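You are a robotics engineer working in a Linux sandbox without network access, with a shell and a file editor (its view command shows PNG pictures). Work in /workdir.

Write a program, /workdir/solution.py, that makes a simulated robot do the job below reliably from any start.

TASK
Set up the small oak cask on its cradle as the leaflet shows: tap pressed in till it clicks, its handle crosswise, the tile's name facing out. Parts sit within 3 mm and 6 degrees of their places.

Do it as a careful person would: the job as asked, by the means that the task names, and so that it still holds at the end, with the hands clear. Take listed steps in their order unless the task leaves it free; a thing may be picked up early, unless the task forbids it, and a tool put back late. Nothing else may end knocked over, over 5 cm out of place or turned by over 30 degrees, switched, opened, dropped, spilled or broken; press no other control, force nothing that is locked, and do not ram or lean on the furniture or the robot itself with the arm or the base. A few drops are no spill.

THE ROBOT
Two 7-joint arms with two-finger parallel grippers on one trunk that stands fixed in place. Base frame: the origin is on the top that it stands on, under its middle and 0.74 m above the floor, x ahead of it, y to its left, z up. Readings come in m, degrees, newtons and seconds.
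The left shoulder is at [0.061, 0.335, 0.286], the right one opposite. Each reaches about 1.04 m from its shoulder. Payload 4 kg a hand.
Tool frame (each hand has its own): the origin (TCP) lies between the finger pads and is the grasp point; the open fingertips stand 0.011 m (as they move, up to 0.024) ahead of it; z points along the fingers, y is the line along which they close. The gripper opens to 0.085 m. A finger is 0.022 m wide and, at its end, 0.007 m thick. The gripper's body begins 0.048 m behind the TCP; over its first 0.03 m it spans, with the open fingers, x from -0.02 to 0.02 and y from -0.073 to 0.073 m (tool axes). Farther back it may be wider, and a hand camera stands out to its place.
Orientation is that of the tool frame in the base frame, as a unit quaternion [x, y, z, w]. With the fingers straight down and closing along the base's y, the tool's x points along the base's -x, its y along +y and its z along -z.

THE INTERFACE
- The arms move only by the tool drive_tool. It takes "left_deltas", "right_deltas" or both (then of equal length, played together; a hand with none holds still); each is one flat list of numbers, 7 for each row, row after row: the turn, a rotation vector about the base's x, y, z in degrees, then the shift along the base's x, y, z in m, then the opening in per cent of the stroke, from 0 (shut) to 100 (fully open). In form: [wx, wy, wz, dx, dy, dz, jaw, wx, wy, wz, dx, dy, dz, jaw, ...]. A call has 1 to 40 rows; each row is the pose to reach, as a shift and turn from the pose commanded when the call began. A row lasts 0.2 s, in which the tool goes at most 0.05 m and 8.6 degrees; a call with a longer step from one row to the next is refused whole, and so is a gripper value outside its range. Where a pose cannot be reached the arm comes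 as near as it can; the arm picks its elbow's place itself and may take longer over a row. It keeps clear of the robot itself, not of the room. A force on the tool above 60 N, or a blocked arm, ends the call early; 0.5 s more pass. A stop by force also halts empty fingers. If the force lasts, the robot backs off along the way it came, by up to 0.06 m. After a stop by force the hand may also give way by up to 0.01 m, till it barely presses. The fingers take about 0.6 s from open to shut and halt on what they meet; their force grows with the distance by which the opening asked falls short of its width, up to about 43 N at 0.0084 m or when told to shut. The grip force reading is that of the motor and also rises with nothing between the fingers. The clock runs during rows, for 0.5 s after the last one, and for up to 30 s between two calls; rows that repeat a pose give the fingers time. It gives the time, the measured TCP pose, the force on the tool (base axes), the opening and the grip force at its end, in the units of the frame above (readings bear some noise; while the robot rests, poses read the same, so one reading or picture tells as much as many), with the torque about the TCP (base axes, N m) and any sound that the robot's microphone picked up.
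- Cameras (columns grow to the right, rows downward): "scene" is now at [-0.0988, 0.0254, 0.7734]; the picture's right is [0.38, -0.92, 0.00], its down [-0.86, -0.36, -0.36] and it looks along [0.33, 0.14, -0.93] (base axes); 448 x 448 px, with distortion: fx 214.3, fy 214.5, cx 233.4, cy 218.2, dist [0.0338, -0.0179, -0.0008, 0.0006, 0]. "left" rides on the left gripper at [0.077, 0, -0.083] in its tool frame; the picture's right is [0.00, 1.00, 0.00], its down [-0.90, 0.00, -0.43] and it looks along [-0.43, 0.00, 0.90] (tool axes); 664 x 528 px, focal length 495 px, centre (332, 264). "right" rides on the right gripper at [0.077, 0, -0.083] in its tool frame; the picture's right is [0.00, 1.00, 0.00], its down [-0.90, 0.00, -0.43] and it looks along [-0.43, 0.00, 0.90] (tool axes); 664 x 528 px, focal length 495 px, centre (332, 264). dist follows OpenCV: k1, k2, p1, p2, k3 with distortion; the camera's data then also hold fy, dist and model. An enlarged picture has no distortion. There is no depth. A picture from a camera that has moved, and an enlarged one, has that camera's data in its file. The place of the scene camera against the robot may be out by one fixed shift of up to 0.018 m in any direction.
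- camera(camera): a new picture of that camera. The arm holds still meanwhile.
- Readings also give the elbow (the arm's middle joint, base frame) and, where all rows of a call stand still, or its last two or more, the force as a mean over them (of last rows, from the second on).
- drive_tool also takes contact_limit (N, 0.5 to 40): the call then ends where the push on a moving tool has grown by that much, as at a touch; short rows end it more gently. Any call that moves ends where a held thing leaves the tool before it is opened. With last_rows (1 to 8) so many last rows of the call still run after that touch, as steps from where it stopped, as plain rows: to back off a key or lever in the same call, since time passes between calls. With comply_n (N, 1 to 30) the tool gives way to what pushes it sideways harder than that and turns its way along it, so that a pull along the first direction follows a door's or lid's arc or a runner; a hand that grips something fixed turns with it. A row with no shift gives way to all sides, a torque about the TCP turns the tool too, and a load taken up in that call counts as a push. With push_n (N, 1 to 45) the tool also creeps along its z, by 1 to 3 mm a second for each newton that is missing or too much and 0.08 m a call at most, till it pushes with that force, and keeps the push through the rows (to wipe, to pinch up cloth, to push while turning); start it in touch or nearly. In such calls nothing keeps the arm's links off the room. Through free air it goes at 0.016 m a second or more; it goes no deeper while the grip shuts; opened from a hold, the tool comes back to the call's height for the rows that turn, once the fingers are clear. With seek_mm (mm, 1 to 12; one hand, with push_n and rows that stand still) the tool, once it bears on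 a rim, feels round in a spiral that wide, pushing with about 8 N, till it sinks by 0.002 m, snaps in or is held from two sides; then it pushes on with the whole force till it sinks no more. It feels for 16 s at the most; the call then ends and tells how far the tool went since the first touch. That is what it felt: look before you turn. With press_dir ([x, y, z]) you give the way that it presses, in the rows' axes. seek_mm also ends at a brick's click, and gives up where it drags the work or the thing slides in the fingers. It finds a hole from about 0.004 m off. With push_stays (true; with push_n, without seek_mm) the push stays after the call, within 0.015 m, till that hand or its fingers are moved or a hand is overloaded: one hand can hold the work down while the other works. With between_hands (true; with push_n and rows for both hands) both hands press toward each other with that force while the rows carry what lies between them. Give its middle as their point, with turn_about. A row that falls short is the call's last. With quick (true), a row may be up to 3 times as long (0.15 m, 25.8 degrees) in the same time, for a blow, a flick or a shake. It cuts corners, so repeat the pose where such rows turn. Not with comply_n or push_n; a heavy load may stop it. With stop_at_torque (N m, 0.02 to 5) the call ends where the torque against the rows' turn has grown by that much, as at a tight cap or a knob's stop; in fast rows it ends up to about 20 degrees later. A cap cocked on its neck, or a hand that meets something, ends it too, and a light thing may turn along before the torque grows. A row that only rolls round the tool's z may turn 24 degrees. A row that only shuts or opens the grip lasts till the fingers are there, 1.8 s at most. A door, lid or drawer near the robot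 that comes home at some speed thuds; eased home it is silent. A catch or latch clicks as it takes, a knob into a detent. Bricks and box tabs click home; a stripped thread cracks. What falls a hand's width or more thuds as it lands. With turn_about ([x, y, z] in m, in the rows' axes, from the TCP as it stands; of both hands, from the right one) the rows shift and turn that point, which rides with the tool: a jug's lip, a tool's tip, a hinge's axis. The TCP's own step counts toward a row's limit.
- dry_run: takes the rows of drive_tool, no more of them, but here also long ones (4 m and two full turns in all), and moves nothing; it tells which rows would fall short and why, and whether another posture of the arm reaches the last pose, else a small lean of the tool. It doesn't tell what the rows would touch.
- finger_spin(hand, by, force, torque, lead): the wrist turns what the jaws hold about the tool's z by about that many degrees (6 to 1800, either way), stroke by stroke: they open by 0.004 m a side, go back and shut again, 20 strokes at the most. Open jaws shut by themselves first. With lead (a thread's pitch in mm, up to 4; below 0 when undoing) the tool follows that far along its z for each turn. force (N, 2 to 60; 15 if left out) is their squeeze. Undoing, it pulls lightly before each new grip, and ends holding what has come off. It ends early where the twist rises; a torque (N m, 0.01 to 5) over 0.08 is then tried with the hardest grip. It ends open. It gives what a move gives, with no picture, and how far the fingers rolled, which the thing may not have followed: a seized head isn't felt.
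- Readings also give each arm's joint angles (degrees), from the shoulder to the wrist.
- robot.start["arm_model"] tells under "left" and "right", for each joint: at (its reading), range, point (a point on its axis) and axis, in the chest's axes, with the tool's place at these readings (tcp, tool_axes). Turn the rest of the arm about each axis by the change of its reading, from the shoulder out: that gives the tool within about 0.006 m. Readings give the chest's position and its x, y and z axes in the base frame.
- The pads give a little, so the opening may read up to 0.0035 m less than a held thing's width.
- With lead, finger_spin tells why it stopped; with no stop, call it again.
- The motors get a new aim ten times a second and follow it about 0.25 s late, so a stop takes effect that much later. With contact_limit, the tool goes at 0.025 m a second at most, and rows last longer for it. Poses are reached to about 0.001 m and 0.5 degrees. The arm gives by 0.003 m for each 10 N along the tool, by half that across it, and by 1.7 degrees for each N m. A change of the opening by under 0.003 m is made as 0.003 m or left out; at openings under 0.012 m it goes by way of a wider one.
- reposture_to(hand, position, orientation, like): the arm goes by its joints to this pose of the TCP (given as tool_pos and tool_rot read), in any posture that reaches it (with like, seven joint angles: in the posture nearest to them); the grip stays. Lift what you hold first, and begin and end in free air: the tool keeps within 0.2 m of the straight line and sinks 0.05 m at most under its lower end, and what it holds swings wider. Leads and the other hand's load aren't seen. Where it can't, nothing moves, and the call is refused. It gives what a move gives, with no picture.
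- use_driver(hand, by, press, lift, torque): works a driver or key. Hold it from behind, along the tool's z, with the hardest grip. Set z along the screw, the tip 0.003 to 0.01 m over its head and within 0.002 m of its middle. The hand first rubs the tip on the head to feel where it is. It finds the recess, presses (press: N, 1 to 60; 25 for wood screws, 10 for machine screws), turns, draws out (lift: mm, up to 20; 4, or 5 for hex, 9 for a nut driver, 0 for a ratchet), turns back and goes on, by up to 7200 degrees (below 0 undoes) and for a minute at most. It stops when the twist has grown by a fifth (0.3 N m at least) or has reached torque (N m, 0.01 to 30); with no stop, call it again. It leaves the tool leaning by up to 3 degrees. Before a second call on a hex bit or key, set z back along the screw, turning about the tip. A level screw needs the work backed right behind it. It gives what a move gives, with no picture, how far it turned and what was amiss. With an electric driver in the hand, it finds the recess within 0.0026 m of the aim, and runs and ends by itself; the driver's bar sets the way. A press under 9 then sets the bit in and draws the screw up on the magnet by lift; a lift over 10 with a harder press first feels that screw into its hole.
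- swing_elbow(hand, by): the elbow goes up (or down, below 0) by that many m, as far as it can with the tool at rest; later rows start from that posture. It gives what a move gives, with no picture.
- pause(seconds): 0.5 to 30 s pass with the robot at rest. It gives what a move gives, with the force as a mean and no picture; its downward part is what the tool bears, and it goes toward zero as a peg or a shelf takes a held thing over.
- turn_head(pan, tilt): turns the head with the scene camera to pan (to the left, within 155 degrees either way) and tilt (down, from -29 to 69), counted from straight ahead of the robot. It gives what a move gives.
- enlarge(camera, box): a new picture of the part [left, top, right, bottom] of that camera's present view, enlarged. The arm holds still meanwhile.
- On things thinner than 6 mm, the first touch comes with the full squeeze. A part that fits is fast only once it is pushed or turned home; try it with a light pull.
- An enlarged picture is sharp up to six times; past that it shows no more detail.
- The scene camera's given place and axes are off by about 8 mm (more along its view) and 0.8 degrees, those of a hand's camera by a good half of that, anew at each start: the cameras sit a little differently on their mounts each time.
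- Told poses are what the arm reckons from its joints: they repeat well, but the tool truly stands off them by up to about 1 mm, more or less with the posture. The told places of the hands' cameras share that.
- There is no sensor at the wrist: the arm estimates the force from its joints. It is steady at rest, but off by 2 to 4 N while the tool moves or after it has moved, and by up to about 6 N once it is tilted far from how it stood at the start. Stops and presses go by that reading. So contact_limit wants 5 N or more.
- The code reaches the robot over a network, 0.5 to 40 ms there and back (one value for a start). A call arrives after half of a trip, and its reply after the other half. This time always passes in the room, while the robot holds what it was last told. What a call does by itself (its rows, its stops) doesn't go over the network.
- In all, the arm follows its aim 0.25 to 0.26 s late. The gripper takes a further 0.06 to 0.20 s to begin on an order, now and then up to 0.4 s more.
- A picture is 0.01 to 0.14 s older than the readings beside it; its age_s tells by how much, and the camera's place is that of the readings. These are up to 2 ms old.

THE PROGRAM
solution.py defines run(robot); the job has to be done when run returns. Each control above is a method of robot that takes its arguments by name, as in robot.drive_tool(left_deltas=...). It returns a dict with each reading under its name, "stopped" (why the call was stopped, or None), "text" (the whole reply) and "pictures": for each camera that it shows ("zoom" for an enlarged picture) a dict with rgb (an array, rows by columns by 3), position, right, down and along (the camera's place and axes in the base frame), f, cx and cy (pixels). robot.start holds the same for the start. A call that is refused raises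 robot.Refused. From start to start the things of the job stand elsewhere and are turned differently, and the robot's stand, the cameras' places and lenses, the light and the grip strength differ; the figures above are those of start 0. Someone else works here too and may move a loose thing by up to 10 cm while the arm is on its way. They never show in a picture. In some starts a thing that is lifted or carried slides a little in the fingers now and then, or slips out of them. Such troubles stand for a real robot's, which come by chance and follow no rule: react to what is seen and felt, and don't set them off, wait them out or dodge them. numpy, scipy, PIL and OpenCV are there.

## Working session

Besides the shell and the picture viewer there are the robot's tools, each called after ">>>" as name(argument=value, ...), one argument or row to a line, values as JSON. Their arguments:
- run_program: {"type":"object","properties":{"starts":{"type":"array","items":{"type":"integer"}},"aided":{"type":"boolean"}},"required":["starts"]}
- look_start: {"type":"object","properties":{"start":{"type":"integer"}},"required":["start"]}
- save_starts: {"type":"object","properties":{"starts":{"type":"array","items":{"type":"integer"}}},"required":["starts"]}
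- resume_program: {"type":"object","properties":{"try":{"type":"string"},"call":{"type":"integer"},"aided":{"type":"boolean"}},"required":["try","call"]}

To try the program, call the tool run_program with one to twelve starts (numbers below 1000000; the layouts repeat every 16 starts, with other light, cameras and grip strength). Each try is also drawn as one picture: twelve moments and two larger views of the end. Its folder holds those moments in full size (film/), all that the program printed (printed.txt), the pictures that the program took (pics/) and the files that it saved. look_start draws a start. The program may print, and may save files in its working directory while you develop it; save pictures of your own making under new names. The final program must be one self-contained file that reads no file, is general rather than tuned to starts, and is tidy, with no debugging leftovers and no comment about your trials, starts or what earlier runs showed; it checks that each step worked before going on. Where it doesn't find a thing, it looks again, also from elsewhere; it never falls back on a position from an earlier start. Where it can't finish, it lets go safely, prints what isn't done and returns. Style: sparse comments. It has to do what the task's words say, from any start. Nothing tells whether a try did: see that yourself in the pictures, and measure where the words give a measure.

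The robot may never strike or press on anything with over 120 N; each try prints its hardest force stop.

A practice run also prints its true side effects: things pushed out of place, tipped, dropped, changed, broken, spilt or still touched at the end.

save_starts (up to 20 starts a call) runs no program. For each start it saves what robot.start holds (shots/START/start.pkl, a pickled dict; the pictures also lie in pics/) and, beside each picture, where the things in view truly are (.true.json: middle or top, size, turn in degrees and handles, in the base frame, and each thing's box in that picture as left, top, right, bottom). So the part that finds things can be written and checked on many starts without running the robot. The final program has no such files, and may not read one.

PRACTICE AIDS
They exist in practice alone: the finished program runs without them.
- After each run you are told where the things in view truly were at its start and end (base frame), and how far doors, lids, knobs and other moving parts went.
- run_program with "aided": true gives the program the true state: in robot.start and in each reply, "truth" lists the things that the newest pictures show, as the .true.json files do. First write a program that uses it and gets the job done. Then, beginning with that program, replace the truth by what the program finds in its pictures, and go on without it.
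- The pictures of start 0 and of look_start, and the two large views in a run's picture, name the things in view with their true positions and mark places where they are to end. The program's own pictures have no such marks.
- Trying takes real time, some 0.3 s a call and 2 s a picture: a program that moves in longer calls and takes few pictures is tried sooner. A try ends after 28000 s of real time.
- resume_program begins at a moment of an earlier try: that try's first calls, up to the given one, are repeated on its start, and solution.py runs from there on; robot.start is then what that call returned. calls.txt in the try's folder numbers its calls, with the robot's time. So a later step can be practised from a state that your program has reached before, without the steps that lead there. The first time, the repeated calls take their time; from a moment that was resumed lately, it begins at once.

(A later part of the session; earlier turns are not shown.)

View /workdir/dev/m.png

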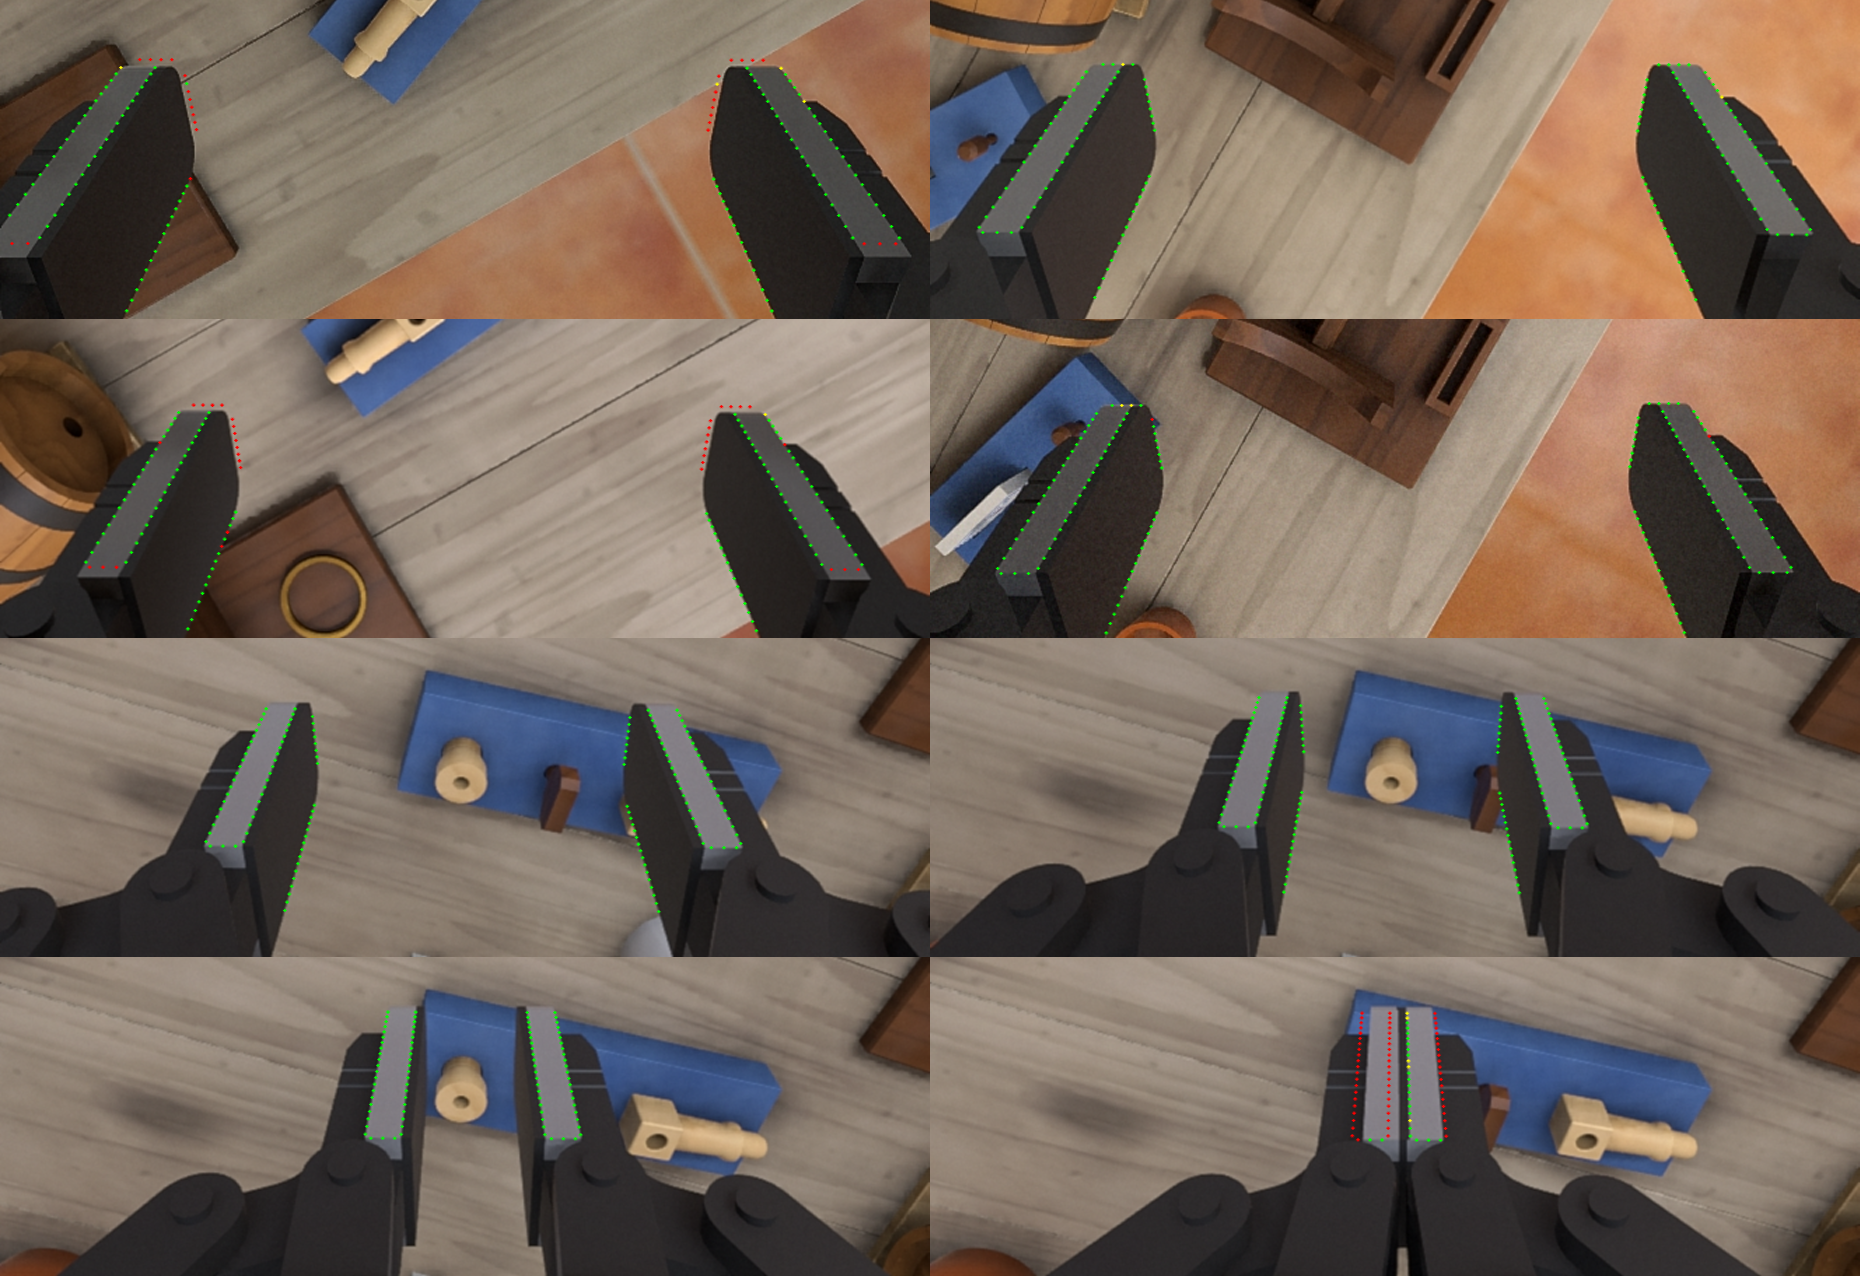

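```bash
cd /workdir && ls -la . src dev runs && cat src/00_geom.py src/10_shape.py src/30_fit.py
```

```text
.:
total 40
drwxr-xr-x  8 agent agent 4096 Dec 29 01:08 .
drwxr-xr-x 22 root  root  4096 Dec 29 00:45 ..
drwxr-xr-x  2 agent agent 4096 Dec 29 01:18 dev
drwxr-xr-x  2 agent agent 4096 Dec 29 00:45 pics
drwxr-xr-x 11 agent agent 4096 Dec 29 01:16 runs
drwxr-xr-x 18 agent agent 4096 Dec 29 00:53 shots
-rw-r--r--  1 agent agent 5200 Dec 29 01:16 solution.py
drwxr-xr-x  2 agent agent 4096 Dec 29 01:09 src
drwxr-xr-x  3 agent agent 4096 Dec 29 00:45 start0

dev:
total 14636
drwxr-xr-x 2 agent agent    4096 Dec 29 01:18 .
drwxr-xr-x 8 agent agent    4096 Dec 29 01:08 ..
-rw-r--r-- 1 agent agent     618 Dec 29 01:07 bp.py
-rw-r--r-- 1 agent agent  573482 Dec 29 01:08 c.png
-rw-r--r-- 1 agent agent  725132 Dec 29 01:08 c1.png
-rw-r--r-- 1 agent agent     229 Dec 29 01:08 crop.py
-rw-r--r-- 1 agent agent    4240 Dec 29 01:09 dimfit.py
-rw-r--r-- 1 agent agent    2328 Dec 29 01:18 dims.json
-rw-r--r-- 1 agent agent    2601 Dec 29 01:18 dims1.json
-rw-r--r-- 1 agent agent     912 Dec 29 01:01 e1.py
-rw-r--r-- 1 agent agent    1000 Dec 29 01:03 e2.py
-rw-r--r-- 1 agent agent    1218 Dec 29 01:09 e3.py
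-rw-r--r-- 1 agent agent    1097 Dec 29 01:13 e4.py
-rw-r--r-- 1 agent agent    1020 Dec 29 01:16 e5.py
-rw-r--r-- 1 agent agent    1490 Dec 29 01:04 kin.py
-rw-r--r-- 1 agent agent 2691167 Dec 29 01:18 m.png
-rw-r--r-- 1 agent agent 3364965 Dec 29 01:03 m2.png
-rw-r--r-- 1 agent agent 2203253 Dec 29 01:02 m3.png
-rw-r--r-- 1 agent agent    5312 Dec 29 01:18 models.py
-rw-r--r-- 1 agent agent     601 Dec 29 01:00 mont.py
-rw-r--r-- 1 agent agent 2664235 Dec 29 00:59 ov0.png
-rw-r--r-- 1 agent agent 2631454 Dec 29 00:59 ov1.png
-rw-r--r-- 1 agent agent     818 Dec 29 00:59 overview.py
-rw-r--r-- 1 agent agent    1035 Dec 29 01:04 t1.py
-rw-r--r-- 1 agent agent     655 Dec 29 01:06 t2.py
-rw-r--r-- 1 agent agent    1960 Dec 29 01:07 t3.py
-rw-r--r-- 1 agent agent    1595 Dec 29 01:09 t4.py
-rw-r--r-- 1 agent agent     506 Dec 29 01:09 t5.py
-rw-r--r-- 1 agent agent    1527 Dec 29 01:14 t6.py
-rw-r--r-- 1 agent agent     528 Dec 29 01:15 t7.py
-rw-r--r-- 1 agent agent    1827 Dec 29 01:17 t8.py
-rw-r--r-- 1 agent agent    1664 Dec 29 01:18 t9.py
-rw-r--r-- 1 agent agent    2690 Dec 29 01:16 xlib.py

runs:
total 44
drwxr-xr-x 11 agent agent 4096 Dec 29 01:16 .
drwxr-xr-x  8 agent agent 4096 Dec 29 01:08 ..
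drwxr-xr-x  3 agent agent 4096 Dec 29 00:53 002_start1
drwxr-xr-x  4 agent agent 4096 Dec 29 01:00 003_start0
drwxr-xr-x  4 agent agent 4096 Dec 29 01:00 003_start11
drwxr-xr-x  4 agent agent 4096 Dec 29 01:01 004_start1
drwxr-xr-x  4 agent agent 4096 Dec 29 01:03 005_start7
drwxr-xr-x  4 agent agent 4096 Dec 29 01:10 006_start1
drwxr-xr-x  4 agent agent 4096 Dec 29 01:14 007_start1
drwxr-xr-x  4 agent agent 4096 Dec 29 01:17 008_start1
drwxr-xr-x  4 agent agent 4096 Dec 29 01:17 008_start3

src:
total 28
drwxr-xr-x 2 agent agent 4096 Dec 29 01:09 .
drwxr-xr-x 8 agent agent 4096 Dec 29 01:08 ..
-rw-r--r-- 1 agent agent 1850 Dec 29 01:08 00_geom.py
-rw-r--r-- 1 agent agent 4885 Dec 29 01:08 10_shape.py
-rw-r--r-- 1 agent agent 7144 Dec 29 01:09 30_fit.py
"""Sets up the table cask: tile, cup, cask, tap, handle, bung and vent peg, in the leaflet's order."""
import cv2
import numpy as np
from scipy.spatial import cKDTree
from scipy.spatial.transform import Rotation

MM = 0.001
EX, EY, EZ = np.eye(3)


class Trouble(Exception):
    """A step that could not be finished."""


# ---------------------------------------------------------------- poses

def unit(v):
    v = np.asarray(v, float)
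    return v / np.linalg.norm(v, axis=-1, keepdims=True)


def pose(R=None, p=(0, 0, 0)):
    T = np.eye(4)
    T[:3, :3] = np.eye(3) if R is None else R
    T[:3, 3] = p
    return T


def shift(*p):
    return pose(None, np.ravel(p))


def turn(axis, degrees):
    return pose(Rotation.from_rotvec(unit(axis) * degrees, degrees=True).as_matrix())


def twist(v):
    return pose(Rotation.from_rotvec(v[3:]).as_matrix(), v[:3])


def untwist(T):
    return np.r_[T[:3, 3], Rotation.from_matrix(T[:3, :3]).as_rotvec()]


def inv(T):
    return pose(T[:3, :3].T, -T[:3, :3].T @ T[:3, 3])


def carry(T, P):
    return np.asarray(P, float) @ T[:3, :3].T + T[:3, 3]


def frame(z, x, p=(0, 0, 0)):
    z = unit(z)
    x = unit(x - z * np.dot(x, z))
    return pose(np.column_stack([x, np.cross(z, x), z]), p)


def flat(x, y, yaw=0.0, z=0.0):
    return shift(x, y, z) @ turn(EZ, yaw)


def yaw_of(T):
    return np.degrees(np.arctan2(T[1, 0], T[0, 0]))


def angle(a, b):
    return np.degrees(np.arccos(np.clip(unit(a) @ unit(b), -1, 1)))


def apart(A, B):
    """Distance (m) and angle (degrees) between two poses."""
    v = untwist(inv(A) @ B)
    return np.linalg.norm(v[:3]), np.degrees(np.linalg.norm(v[3:]))


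def between(A, B, t):
    w = Rotation.from_matrix(B[:3, :3] @ A[:3, :3].T).as_rotvec()
    return pose(Rotation.from_rotvec(w * t).as_matrix() @ A[:3, :3], A[:3, 3] + t * (B[:3, 3] - A[:3, 3]))


# ---------------------------------------------------------------- shapes (sizes in mm)

class Shape:
    """A part's edges and volume, in its own frame."""

    def __init__(self, spacing):
        self.spacing = spacing
        self.curves, self.cones, self.solids, self.hollows = [], [], [], []

    def count(self, length):
        return max(2, int(length / self.spacing))

    def path(self, *corners, closed=False):
        corners = np.array(corners + corners[:1] * closed, float)
        for a, b in zip(corners, corners[1:]):
            n = self.count(np.linalg.norm(b - a))
            P = a + np.linspace(0, 1, 2 * n + 1)[1::2, None] * (b - a)
            self.curves.append((P * MM, np.tile(unit(b - a), (n, 1))))

    def arc(self, at, radius, height, first=0, last=360):
        n = self.count(radius * np.radians(last - first))
        a = np.radians(np.linspace(first, last, 2 * n + 1)[1::2])
        P = np.c_[radius * np.cos(a), radius * np.sin(a), np.full(n, height)]
        self.curves.append((carry(at, P * MM), np.c_[-np.sin(a), np.cos(a), 0 * a] @ at[:3, :3].T))

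    def prism(self, outline, low, high, at=np.eye(4), hollow=False, edges='lhs'):
        """A convex outline (anticlockwise) drawn out along z; edges at its low and high end and its sides."""
        xy = np.array(outline, float)
        normal = unit(np.roll(xy, -1, 0) - xy) @ [[0, -1], [1, 0]]
        reach = (normal * xy).sum(1)

        def depth(P):
            Q = carry(inv(at), P) / MM
            return np.minimum((reach - Q[:, :2] @ normal.T).min(1), np.minimum(Q[:, 2] - low, high - Q[:, 2]))

        (self.hollows if hollow else self.solids).append(depth)
        ends = [carry(at, np.c_[xy, np.full(len(xy), z)] * MM) / MM for z in (low, high)]
        for key, end in zip('lh', ends):
            if key in edges:
                self.path(*end, closed=True)
        if 's' in edges:
            for a, b in zip(*ends):
                self.path(a, b)

    def box(self, x, y, z, **how):
        self.prism([(x[0], y[0]), (x[1], y[0]), (x[1], y[1]), (x[0], y[1])], *z, **how)

    def lathe(self, profile, rings=(), at=np.eye(4), hollow=False):
        """A profile of (radius, height) turned about z; rings are the corners that show as circles."""
        r, z = np.array(profile, float).T

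        def depth(P):
            Q = carry(inv(at), P) / MM
            side = np.interp(Q[:, 2], z, r) - np.hypot(Q[:, 0], Q[:, 1])
            return np.minimum(side, np.minimum(Q[:, 2] - z[0], z[-1] - Q[:, 2]))

        (self.hollows if hollow else self.solids).append(depth)
        for i in rings:
            self.arc(at, r[i], z[i])
        for i in range(len(r) - 1):
            if not hollow and z[i + 1] - z[i] > 1.5:
                n = self.count(z[i + 1] - z[i])
                self.cones.append((at, r[i] * MM, z[i] * MM, r[i + 1] * MM, z[i + 1] * MM, n))

    def depth(self, P):
        """How many mm each point lies inside the part; below 0 outside."""
        d = np.max([f(P) for f in self.solids], axis=0)
        for f in self.hollows:
            d = np.minimum(d, -f(P))
        return d

    def edges(self, eye):
        """Points and directions of the creases, and of the outline as it is seen from eye."""
        curves = list(self.curves)
        for at, r0, z0, r1, z1, n in self.cones:
            e = carry(inv(at), eye)
            cosine = (r0 + (r1 - r0) / (z1 - z0) * (e[2] - z0)) / max(np.hypot(e[0], e[1]), 1e-6)
            if abs(cosine) < 0.97:
                for a in np.arctan2(e[1], e[0]) + np.arccos(cosine) * np.array([1, -1]):
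                    A, B = carry(at, [[r * np.cos(a), r * np.sin(a), z] for r, z in ((r0, z0), (r1, z1))])
                    curves.append((A + np.linspace(0, 1, 2 * n + 1)[1::2, None] * (B - A), np.tile(unit(B - A), (n, 1))))
        return np.vstack([c[0] for c in curves]), np.vstack([c[1] for c in curves])

    def finish(self):
        P = np.vstack([self.edges(eye)[0] for eye in (EX + 0.1 * EY, EY + 0.1 * EZ, EZ + 0.1 * EX)])
        self.low, self.high = P.min(0) - 0.004, P.max(0) + 0.004
        return self

    def hides(self, eye, P):
        """Which points the part hides from eye."""
        ray = unit(eye - P)
        with np.errstate(divide='ignore', invalid='ignore'):
            bounds = (np.array([self.low, self.high])[:, None] - P) / ray
        near = np.maximum(np.nanmax(bounds.min(0), axis=1), 0.0008)
        far = np.minimum(np.nanmin(bounds.max(0), axis=1), np.linalg.norm(eye - P, axis=1))
        hidden = far > near
        if hidden.any():
            t = near[hidden, None] + (far - near)[hidden, None] * np.linspace(0, 1, 32) ** 2
            Q = P[hidden, None] + t[..., None] * ray[hidden, None]
            hidden[hidden] = (self.depth(Q.reshape(-1, 3)).reshape(t.shape) > 0.15).any(1)
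        return hidden


ALONG_X = frame(EX, EY)
ALONG_Y = frame(EY, EZ)


# ---------------------------------------------------------------- fitting shapes to pictures

CAMERA = frame([-np.sin(np.radians(25.5)), 0, np.cos(np.radians(25.5))], EY, [0.077, 0, -0.083])
FREE = (20, 20, 20, 20, 20, 20)
ON_TOP = (20, 20, 0.05, 0.05, 0.05, 20)


def spread(sigma):
    return np.r_[np.array(sigma[:3]) * MM, np.radians(sigma[3:])]


class Body:
    """Something with a pose to be found: T is the estimate, drawn toward prior by sigma (mm, degrees)."""

    def __init__(self, shape, T, sigma=FREE, hand=None):
        self.shape = shape
        self.expect(T, sigma, hand)

    def expect(self, T, sigma, hand=None):
        """With hand, the pose counts from that hand's tool."""
        self.T, self.prior, self.sigma, self.hand = T.copy(), T.copy(), spread(sigma), hand


class View:
    """One picture with its camera; mount is the camera's error on its mount, slack the arm's at this pose."""

    def __init__(self, picture, hand, mount, width):
        self.rgb = np.ascontiguousarray(picture['rgb'][..., :3])
        self.soft = cv2.GaussianBlur(self.rgb.astype(np.float32), (0, 0), 0.7)
        self.f, self.centre = picture['f'], np.array([picture['cx'], picture['cy']]) - 0.5
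        axes = np.column_stack([picture[k] for k in ('right', 'down', 'along')])
        self.told = pose(Rotation.from_matrix(axes).as_matrix(), picture['position'])
        self.hand, self.mount = hand, mount
        self.slack = Body(None, np.eye(4), (0.5, 0.5, 0.5, 0.08, 0.08, 0.08))
        self.fingers = Body(fingers(width), np.eye(4), (0.1, 0.3, 0.3, 0.1, 0.05, 0.05), hand)

    @property
    def tool(self):
        return self.told @ self.slack.T @ inv(CAMERA)

    @property
    def camera(self):
        return self.told @ self.slack.T @ self.mount.T

    def seen(self, body):
        """The body's pose in the camera's frame."""
        return inv(self.camera) @ (self.tool @ body.T if body.hand else body.T)

    def pixels(self, Q):
        return self.f * Q[..., :2] / np.maximum(Q[..., 2:], 1e-3) + self.centre

    def project(self, P):
        return self.pixels(carry(inv(self.camera), P))

    def inside(self, uv, border=3):
        return ((uv > border) & (uv < np.array(self.rgb.shape[1::-1]) - 1 - border)).all(-1)

    def outline(self, body, others=()):
        """The body's visible edge points: in its frame, in the picture, and their normals there."""
        M = self.seen(body)
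        P, D = body.shape.edges(inv(M)[:3, 3])
        Q = carry(M, P)
        keep = self.inside(self.pixels(Q)) & (Q[:, 2] > 0.03)
        for other in {body, self.fingers, *others}:
            back = inv(self.seen(other))
            keep[keep] = ~other.shape.hides(back[:3, 3], carry(back, Q[keep]))
        P, Q, D = P[keep], Q[keep], D[keep] @ M[:3, :3].T
        uv = self.pixels(Q)
        along = self.pixels(Q + 1e-4 * D) - uv
        keep = np.linalg.norm(along, axis=1) > 0.2e-4 * self.f / Q[:, 2]
        return P[keep], uv[keep], unit(along[keep]) @ [[0, 1], [-1, 0]]

    def profiles(self, uv, normal, steps):
        """Colours across each edge point."""
        grid = uv[:, None] + steps[:, None] * normal[:, None]
        side = 1.3 * normal[:, None, ::-1] * [1, -1]
        maps = [(grid + k * side).astype(np.float32) for k in (-1, 0, 1)]
        return sum(cv2.remap(self.soft, m, None, cv2.INTER_LINEAR, borderMode=cv2.BORDER_REPLICATE) for m in maps) / 3

    def edges_near(self, uv, normal, reach):
        """For each point, the offset of the likeliest edge within reach (pixels) and how clear it is, 0 to 1."""
        steps = np.arange(-2 * int(reach) - 3, 2 * int(reach) + 4) / 2
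        colour = self.profiles(uv, normal, steps)
        slope = np.linalg.norm(colour[:, 2:] - colour[:, :-2], axis=2)
        before, here, after = slope[:, :-2], slope[:, 1:-1], slope[:, 2:]
        score = np.sqrt(here) * ((here >= before) & (here > after)) * np.exp(-(steps[2:-2] / reach) ** 2)
        at = np.arange(len(uv)), score.argmax(1)
        bend = np.minimum(before[at] - 2 * here[at] + after[at], -1e-6)
        offset = steps[2:-2][at[1]] + np.clip(0.25 * (before[at] - after[at]) / bend, -0.25, 0.25)
        return offset, np.clip((here[at] - 4) / 12, 0, 1) * (score[at] > 0)


def crowded(uv, normal):
    """Points with another edge of the model close beside them."""
    pairs = cKDTree(uv).query_pairs(5.0, output_type='ndarray')
    i, j = pairs.T
    across = np.abs(((uv[j] - uv[i]) * normal[i]).sum(1))
    close = (across > 1.0) & (across < 3.5) & (np.abs((normal[i] * normal[j]).sum(1)) > 0.9)
    return np.isin(np.arange(len(uv)), pairs[close])


def match(view, body, others, reach):
    P, uv, normal = view.outline(body, others)
    if len(P) < 6:
        return None
    offset, clear = view.edges_near(uv, normal, reach)
    weight = clear * np.where(crowded(uv, normal), 0.15, 1)
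    return P, uv + offset[:, None] * normal, normal, weight * min(1, 120 / max(weight.sum(), 1))


def linearise(view, body, P, target, normal):
    """Errors of matched points in pixels, and their slopes for a motion of the body and of the camera."""
    M = view.seen(body)
    Q = carry(M, P)
    error = ((target - view.pixels(Q)) * normal).sum(1)
    g = view.f / Q[:, 2:] * np.c_[normal, -(normal * Q[:, :2]).sum(1) / Q[:, 2]]
    own = g @ M[:3, :3]
    return error, np.c_[own, np.cross(P, own)], -np.c_[g, np.cross(Q, g)]


def fit(pairs, free, others=(), reaches=(8, 5, 3, 2)):
    """Moves the free bodies (parts, mounts, slacks) till the edges agree for each pair of view and body."""
    column = {body: slice(6 * i, 6 * i + 6) for i, body in enumerate(free)}
    size = 6 * len(column)
    for reach in reaches:
        found = [(view, body, match(view, body, others, reach)) for view, body in pairs]
        for scale in (0.6 * reach, 0.35 * reach, 0.25 * reach):
            H, b = np.zeros((size, size)), np.zeros(size)
            for body, c in column.items():
                H[c, c] += np.diag(body.sigma ** -2)
                b[c] += untwist(inv(body.T) @ body.prior) / body.sigma ** 2
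            for view, body, matched in found:
                if matched is None:
                    continue
                error, by_body, by_camera = linearise(view, body, *matched[:3])
                weight = matched[3] / (1 + (error / scale) ** 2) ** 2
                J = np.zeros((len(error), size))
                for what, slope in ((body, by_body), (view.mount, by_camera), (view.slack, by_camera * (not body.hand))):
                    if what in column:
                        J[:, column[what]] = slope
                H += J.T @ (J * weight[:, None])
                b += J.T @ (weight * error)
            step = np.linalg.solve(H, b)
            for body, c in column.items():
                body.T = body.T @ twist(step[c])


def agreement(view, body, others=()):
    """The share of the body's visible edge points that lie on an edge of the picture."""
    _, uv, normal = view.outline(body, others)
    if len(uv) < 12:
        return 0.0
    offset, clear = view.edges_near(uv, normal, 3)
    return float(np.mean((np.abs(offset) < 1.3) & (clear > 0.1)))
```

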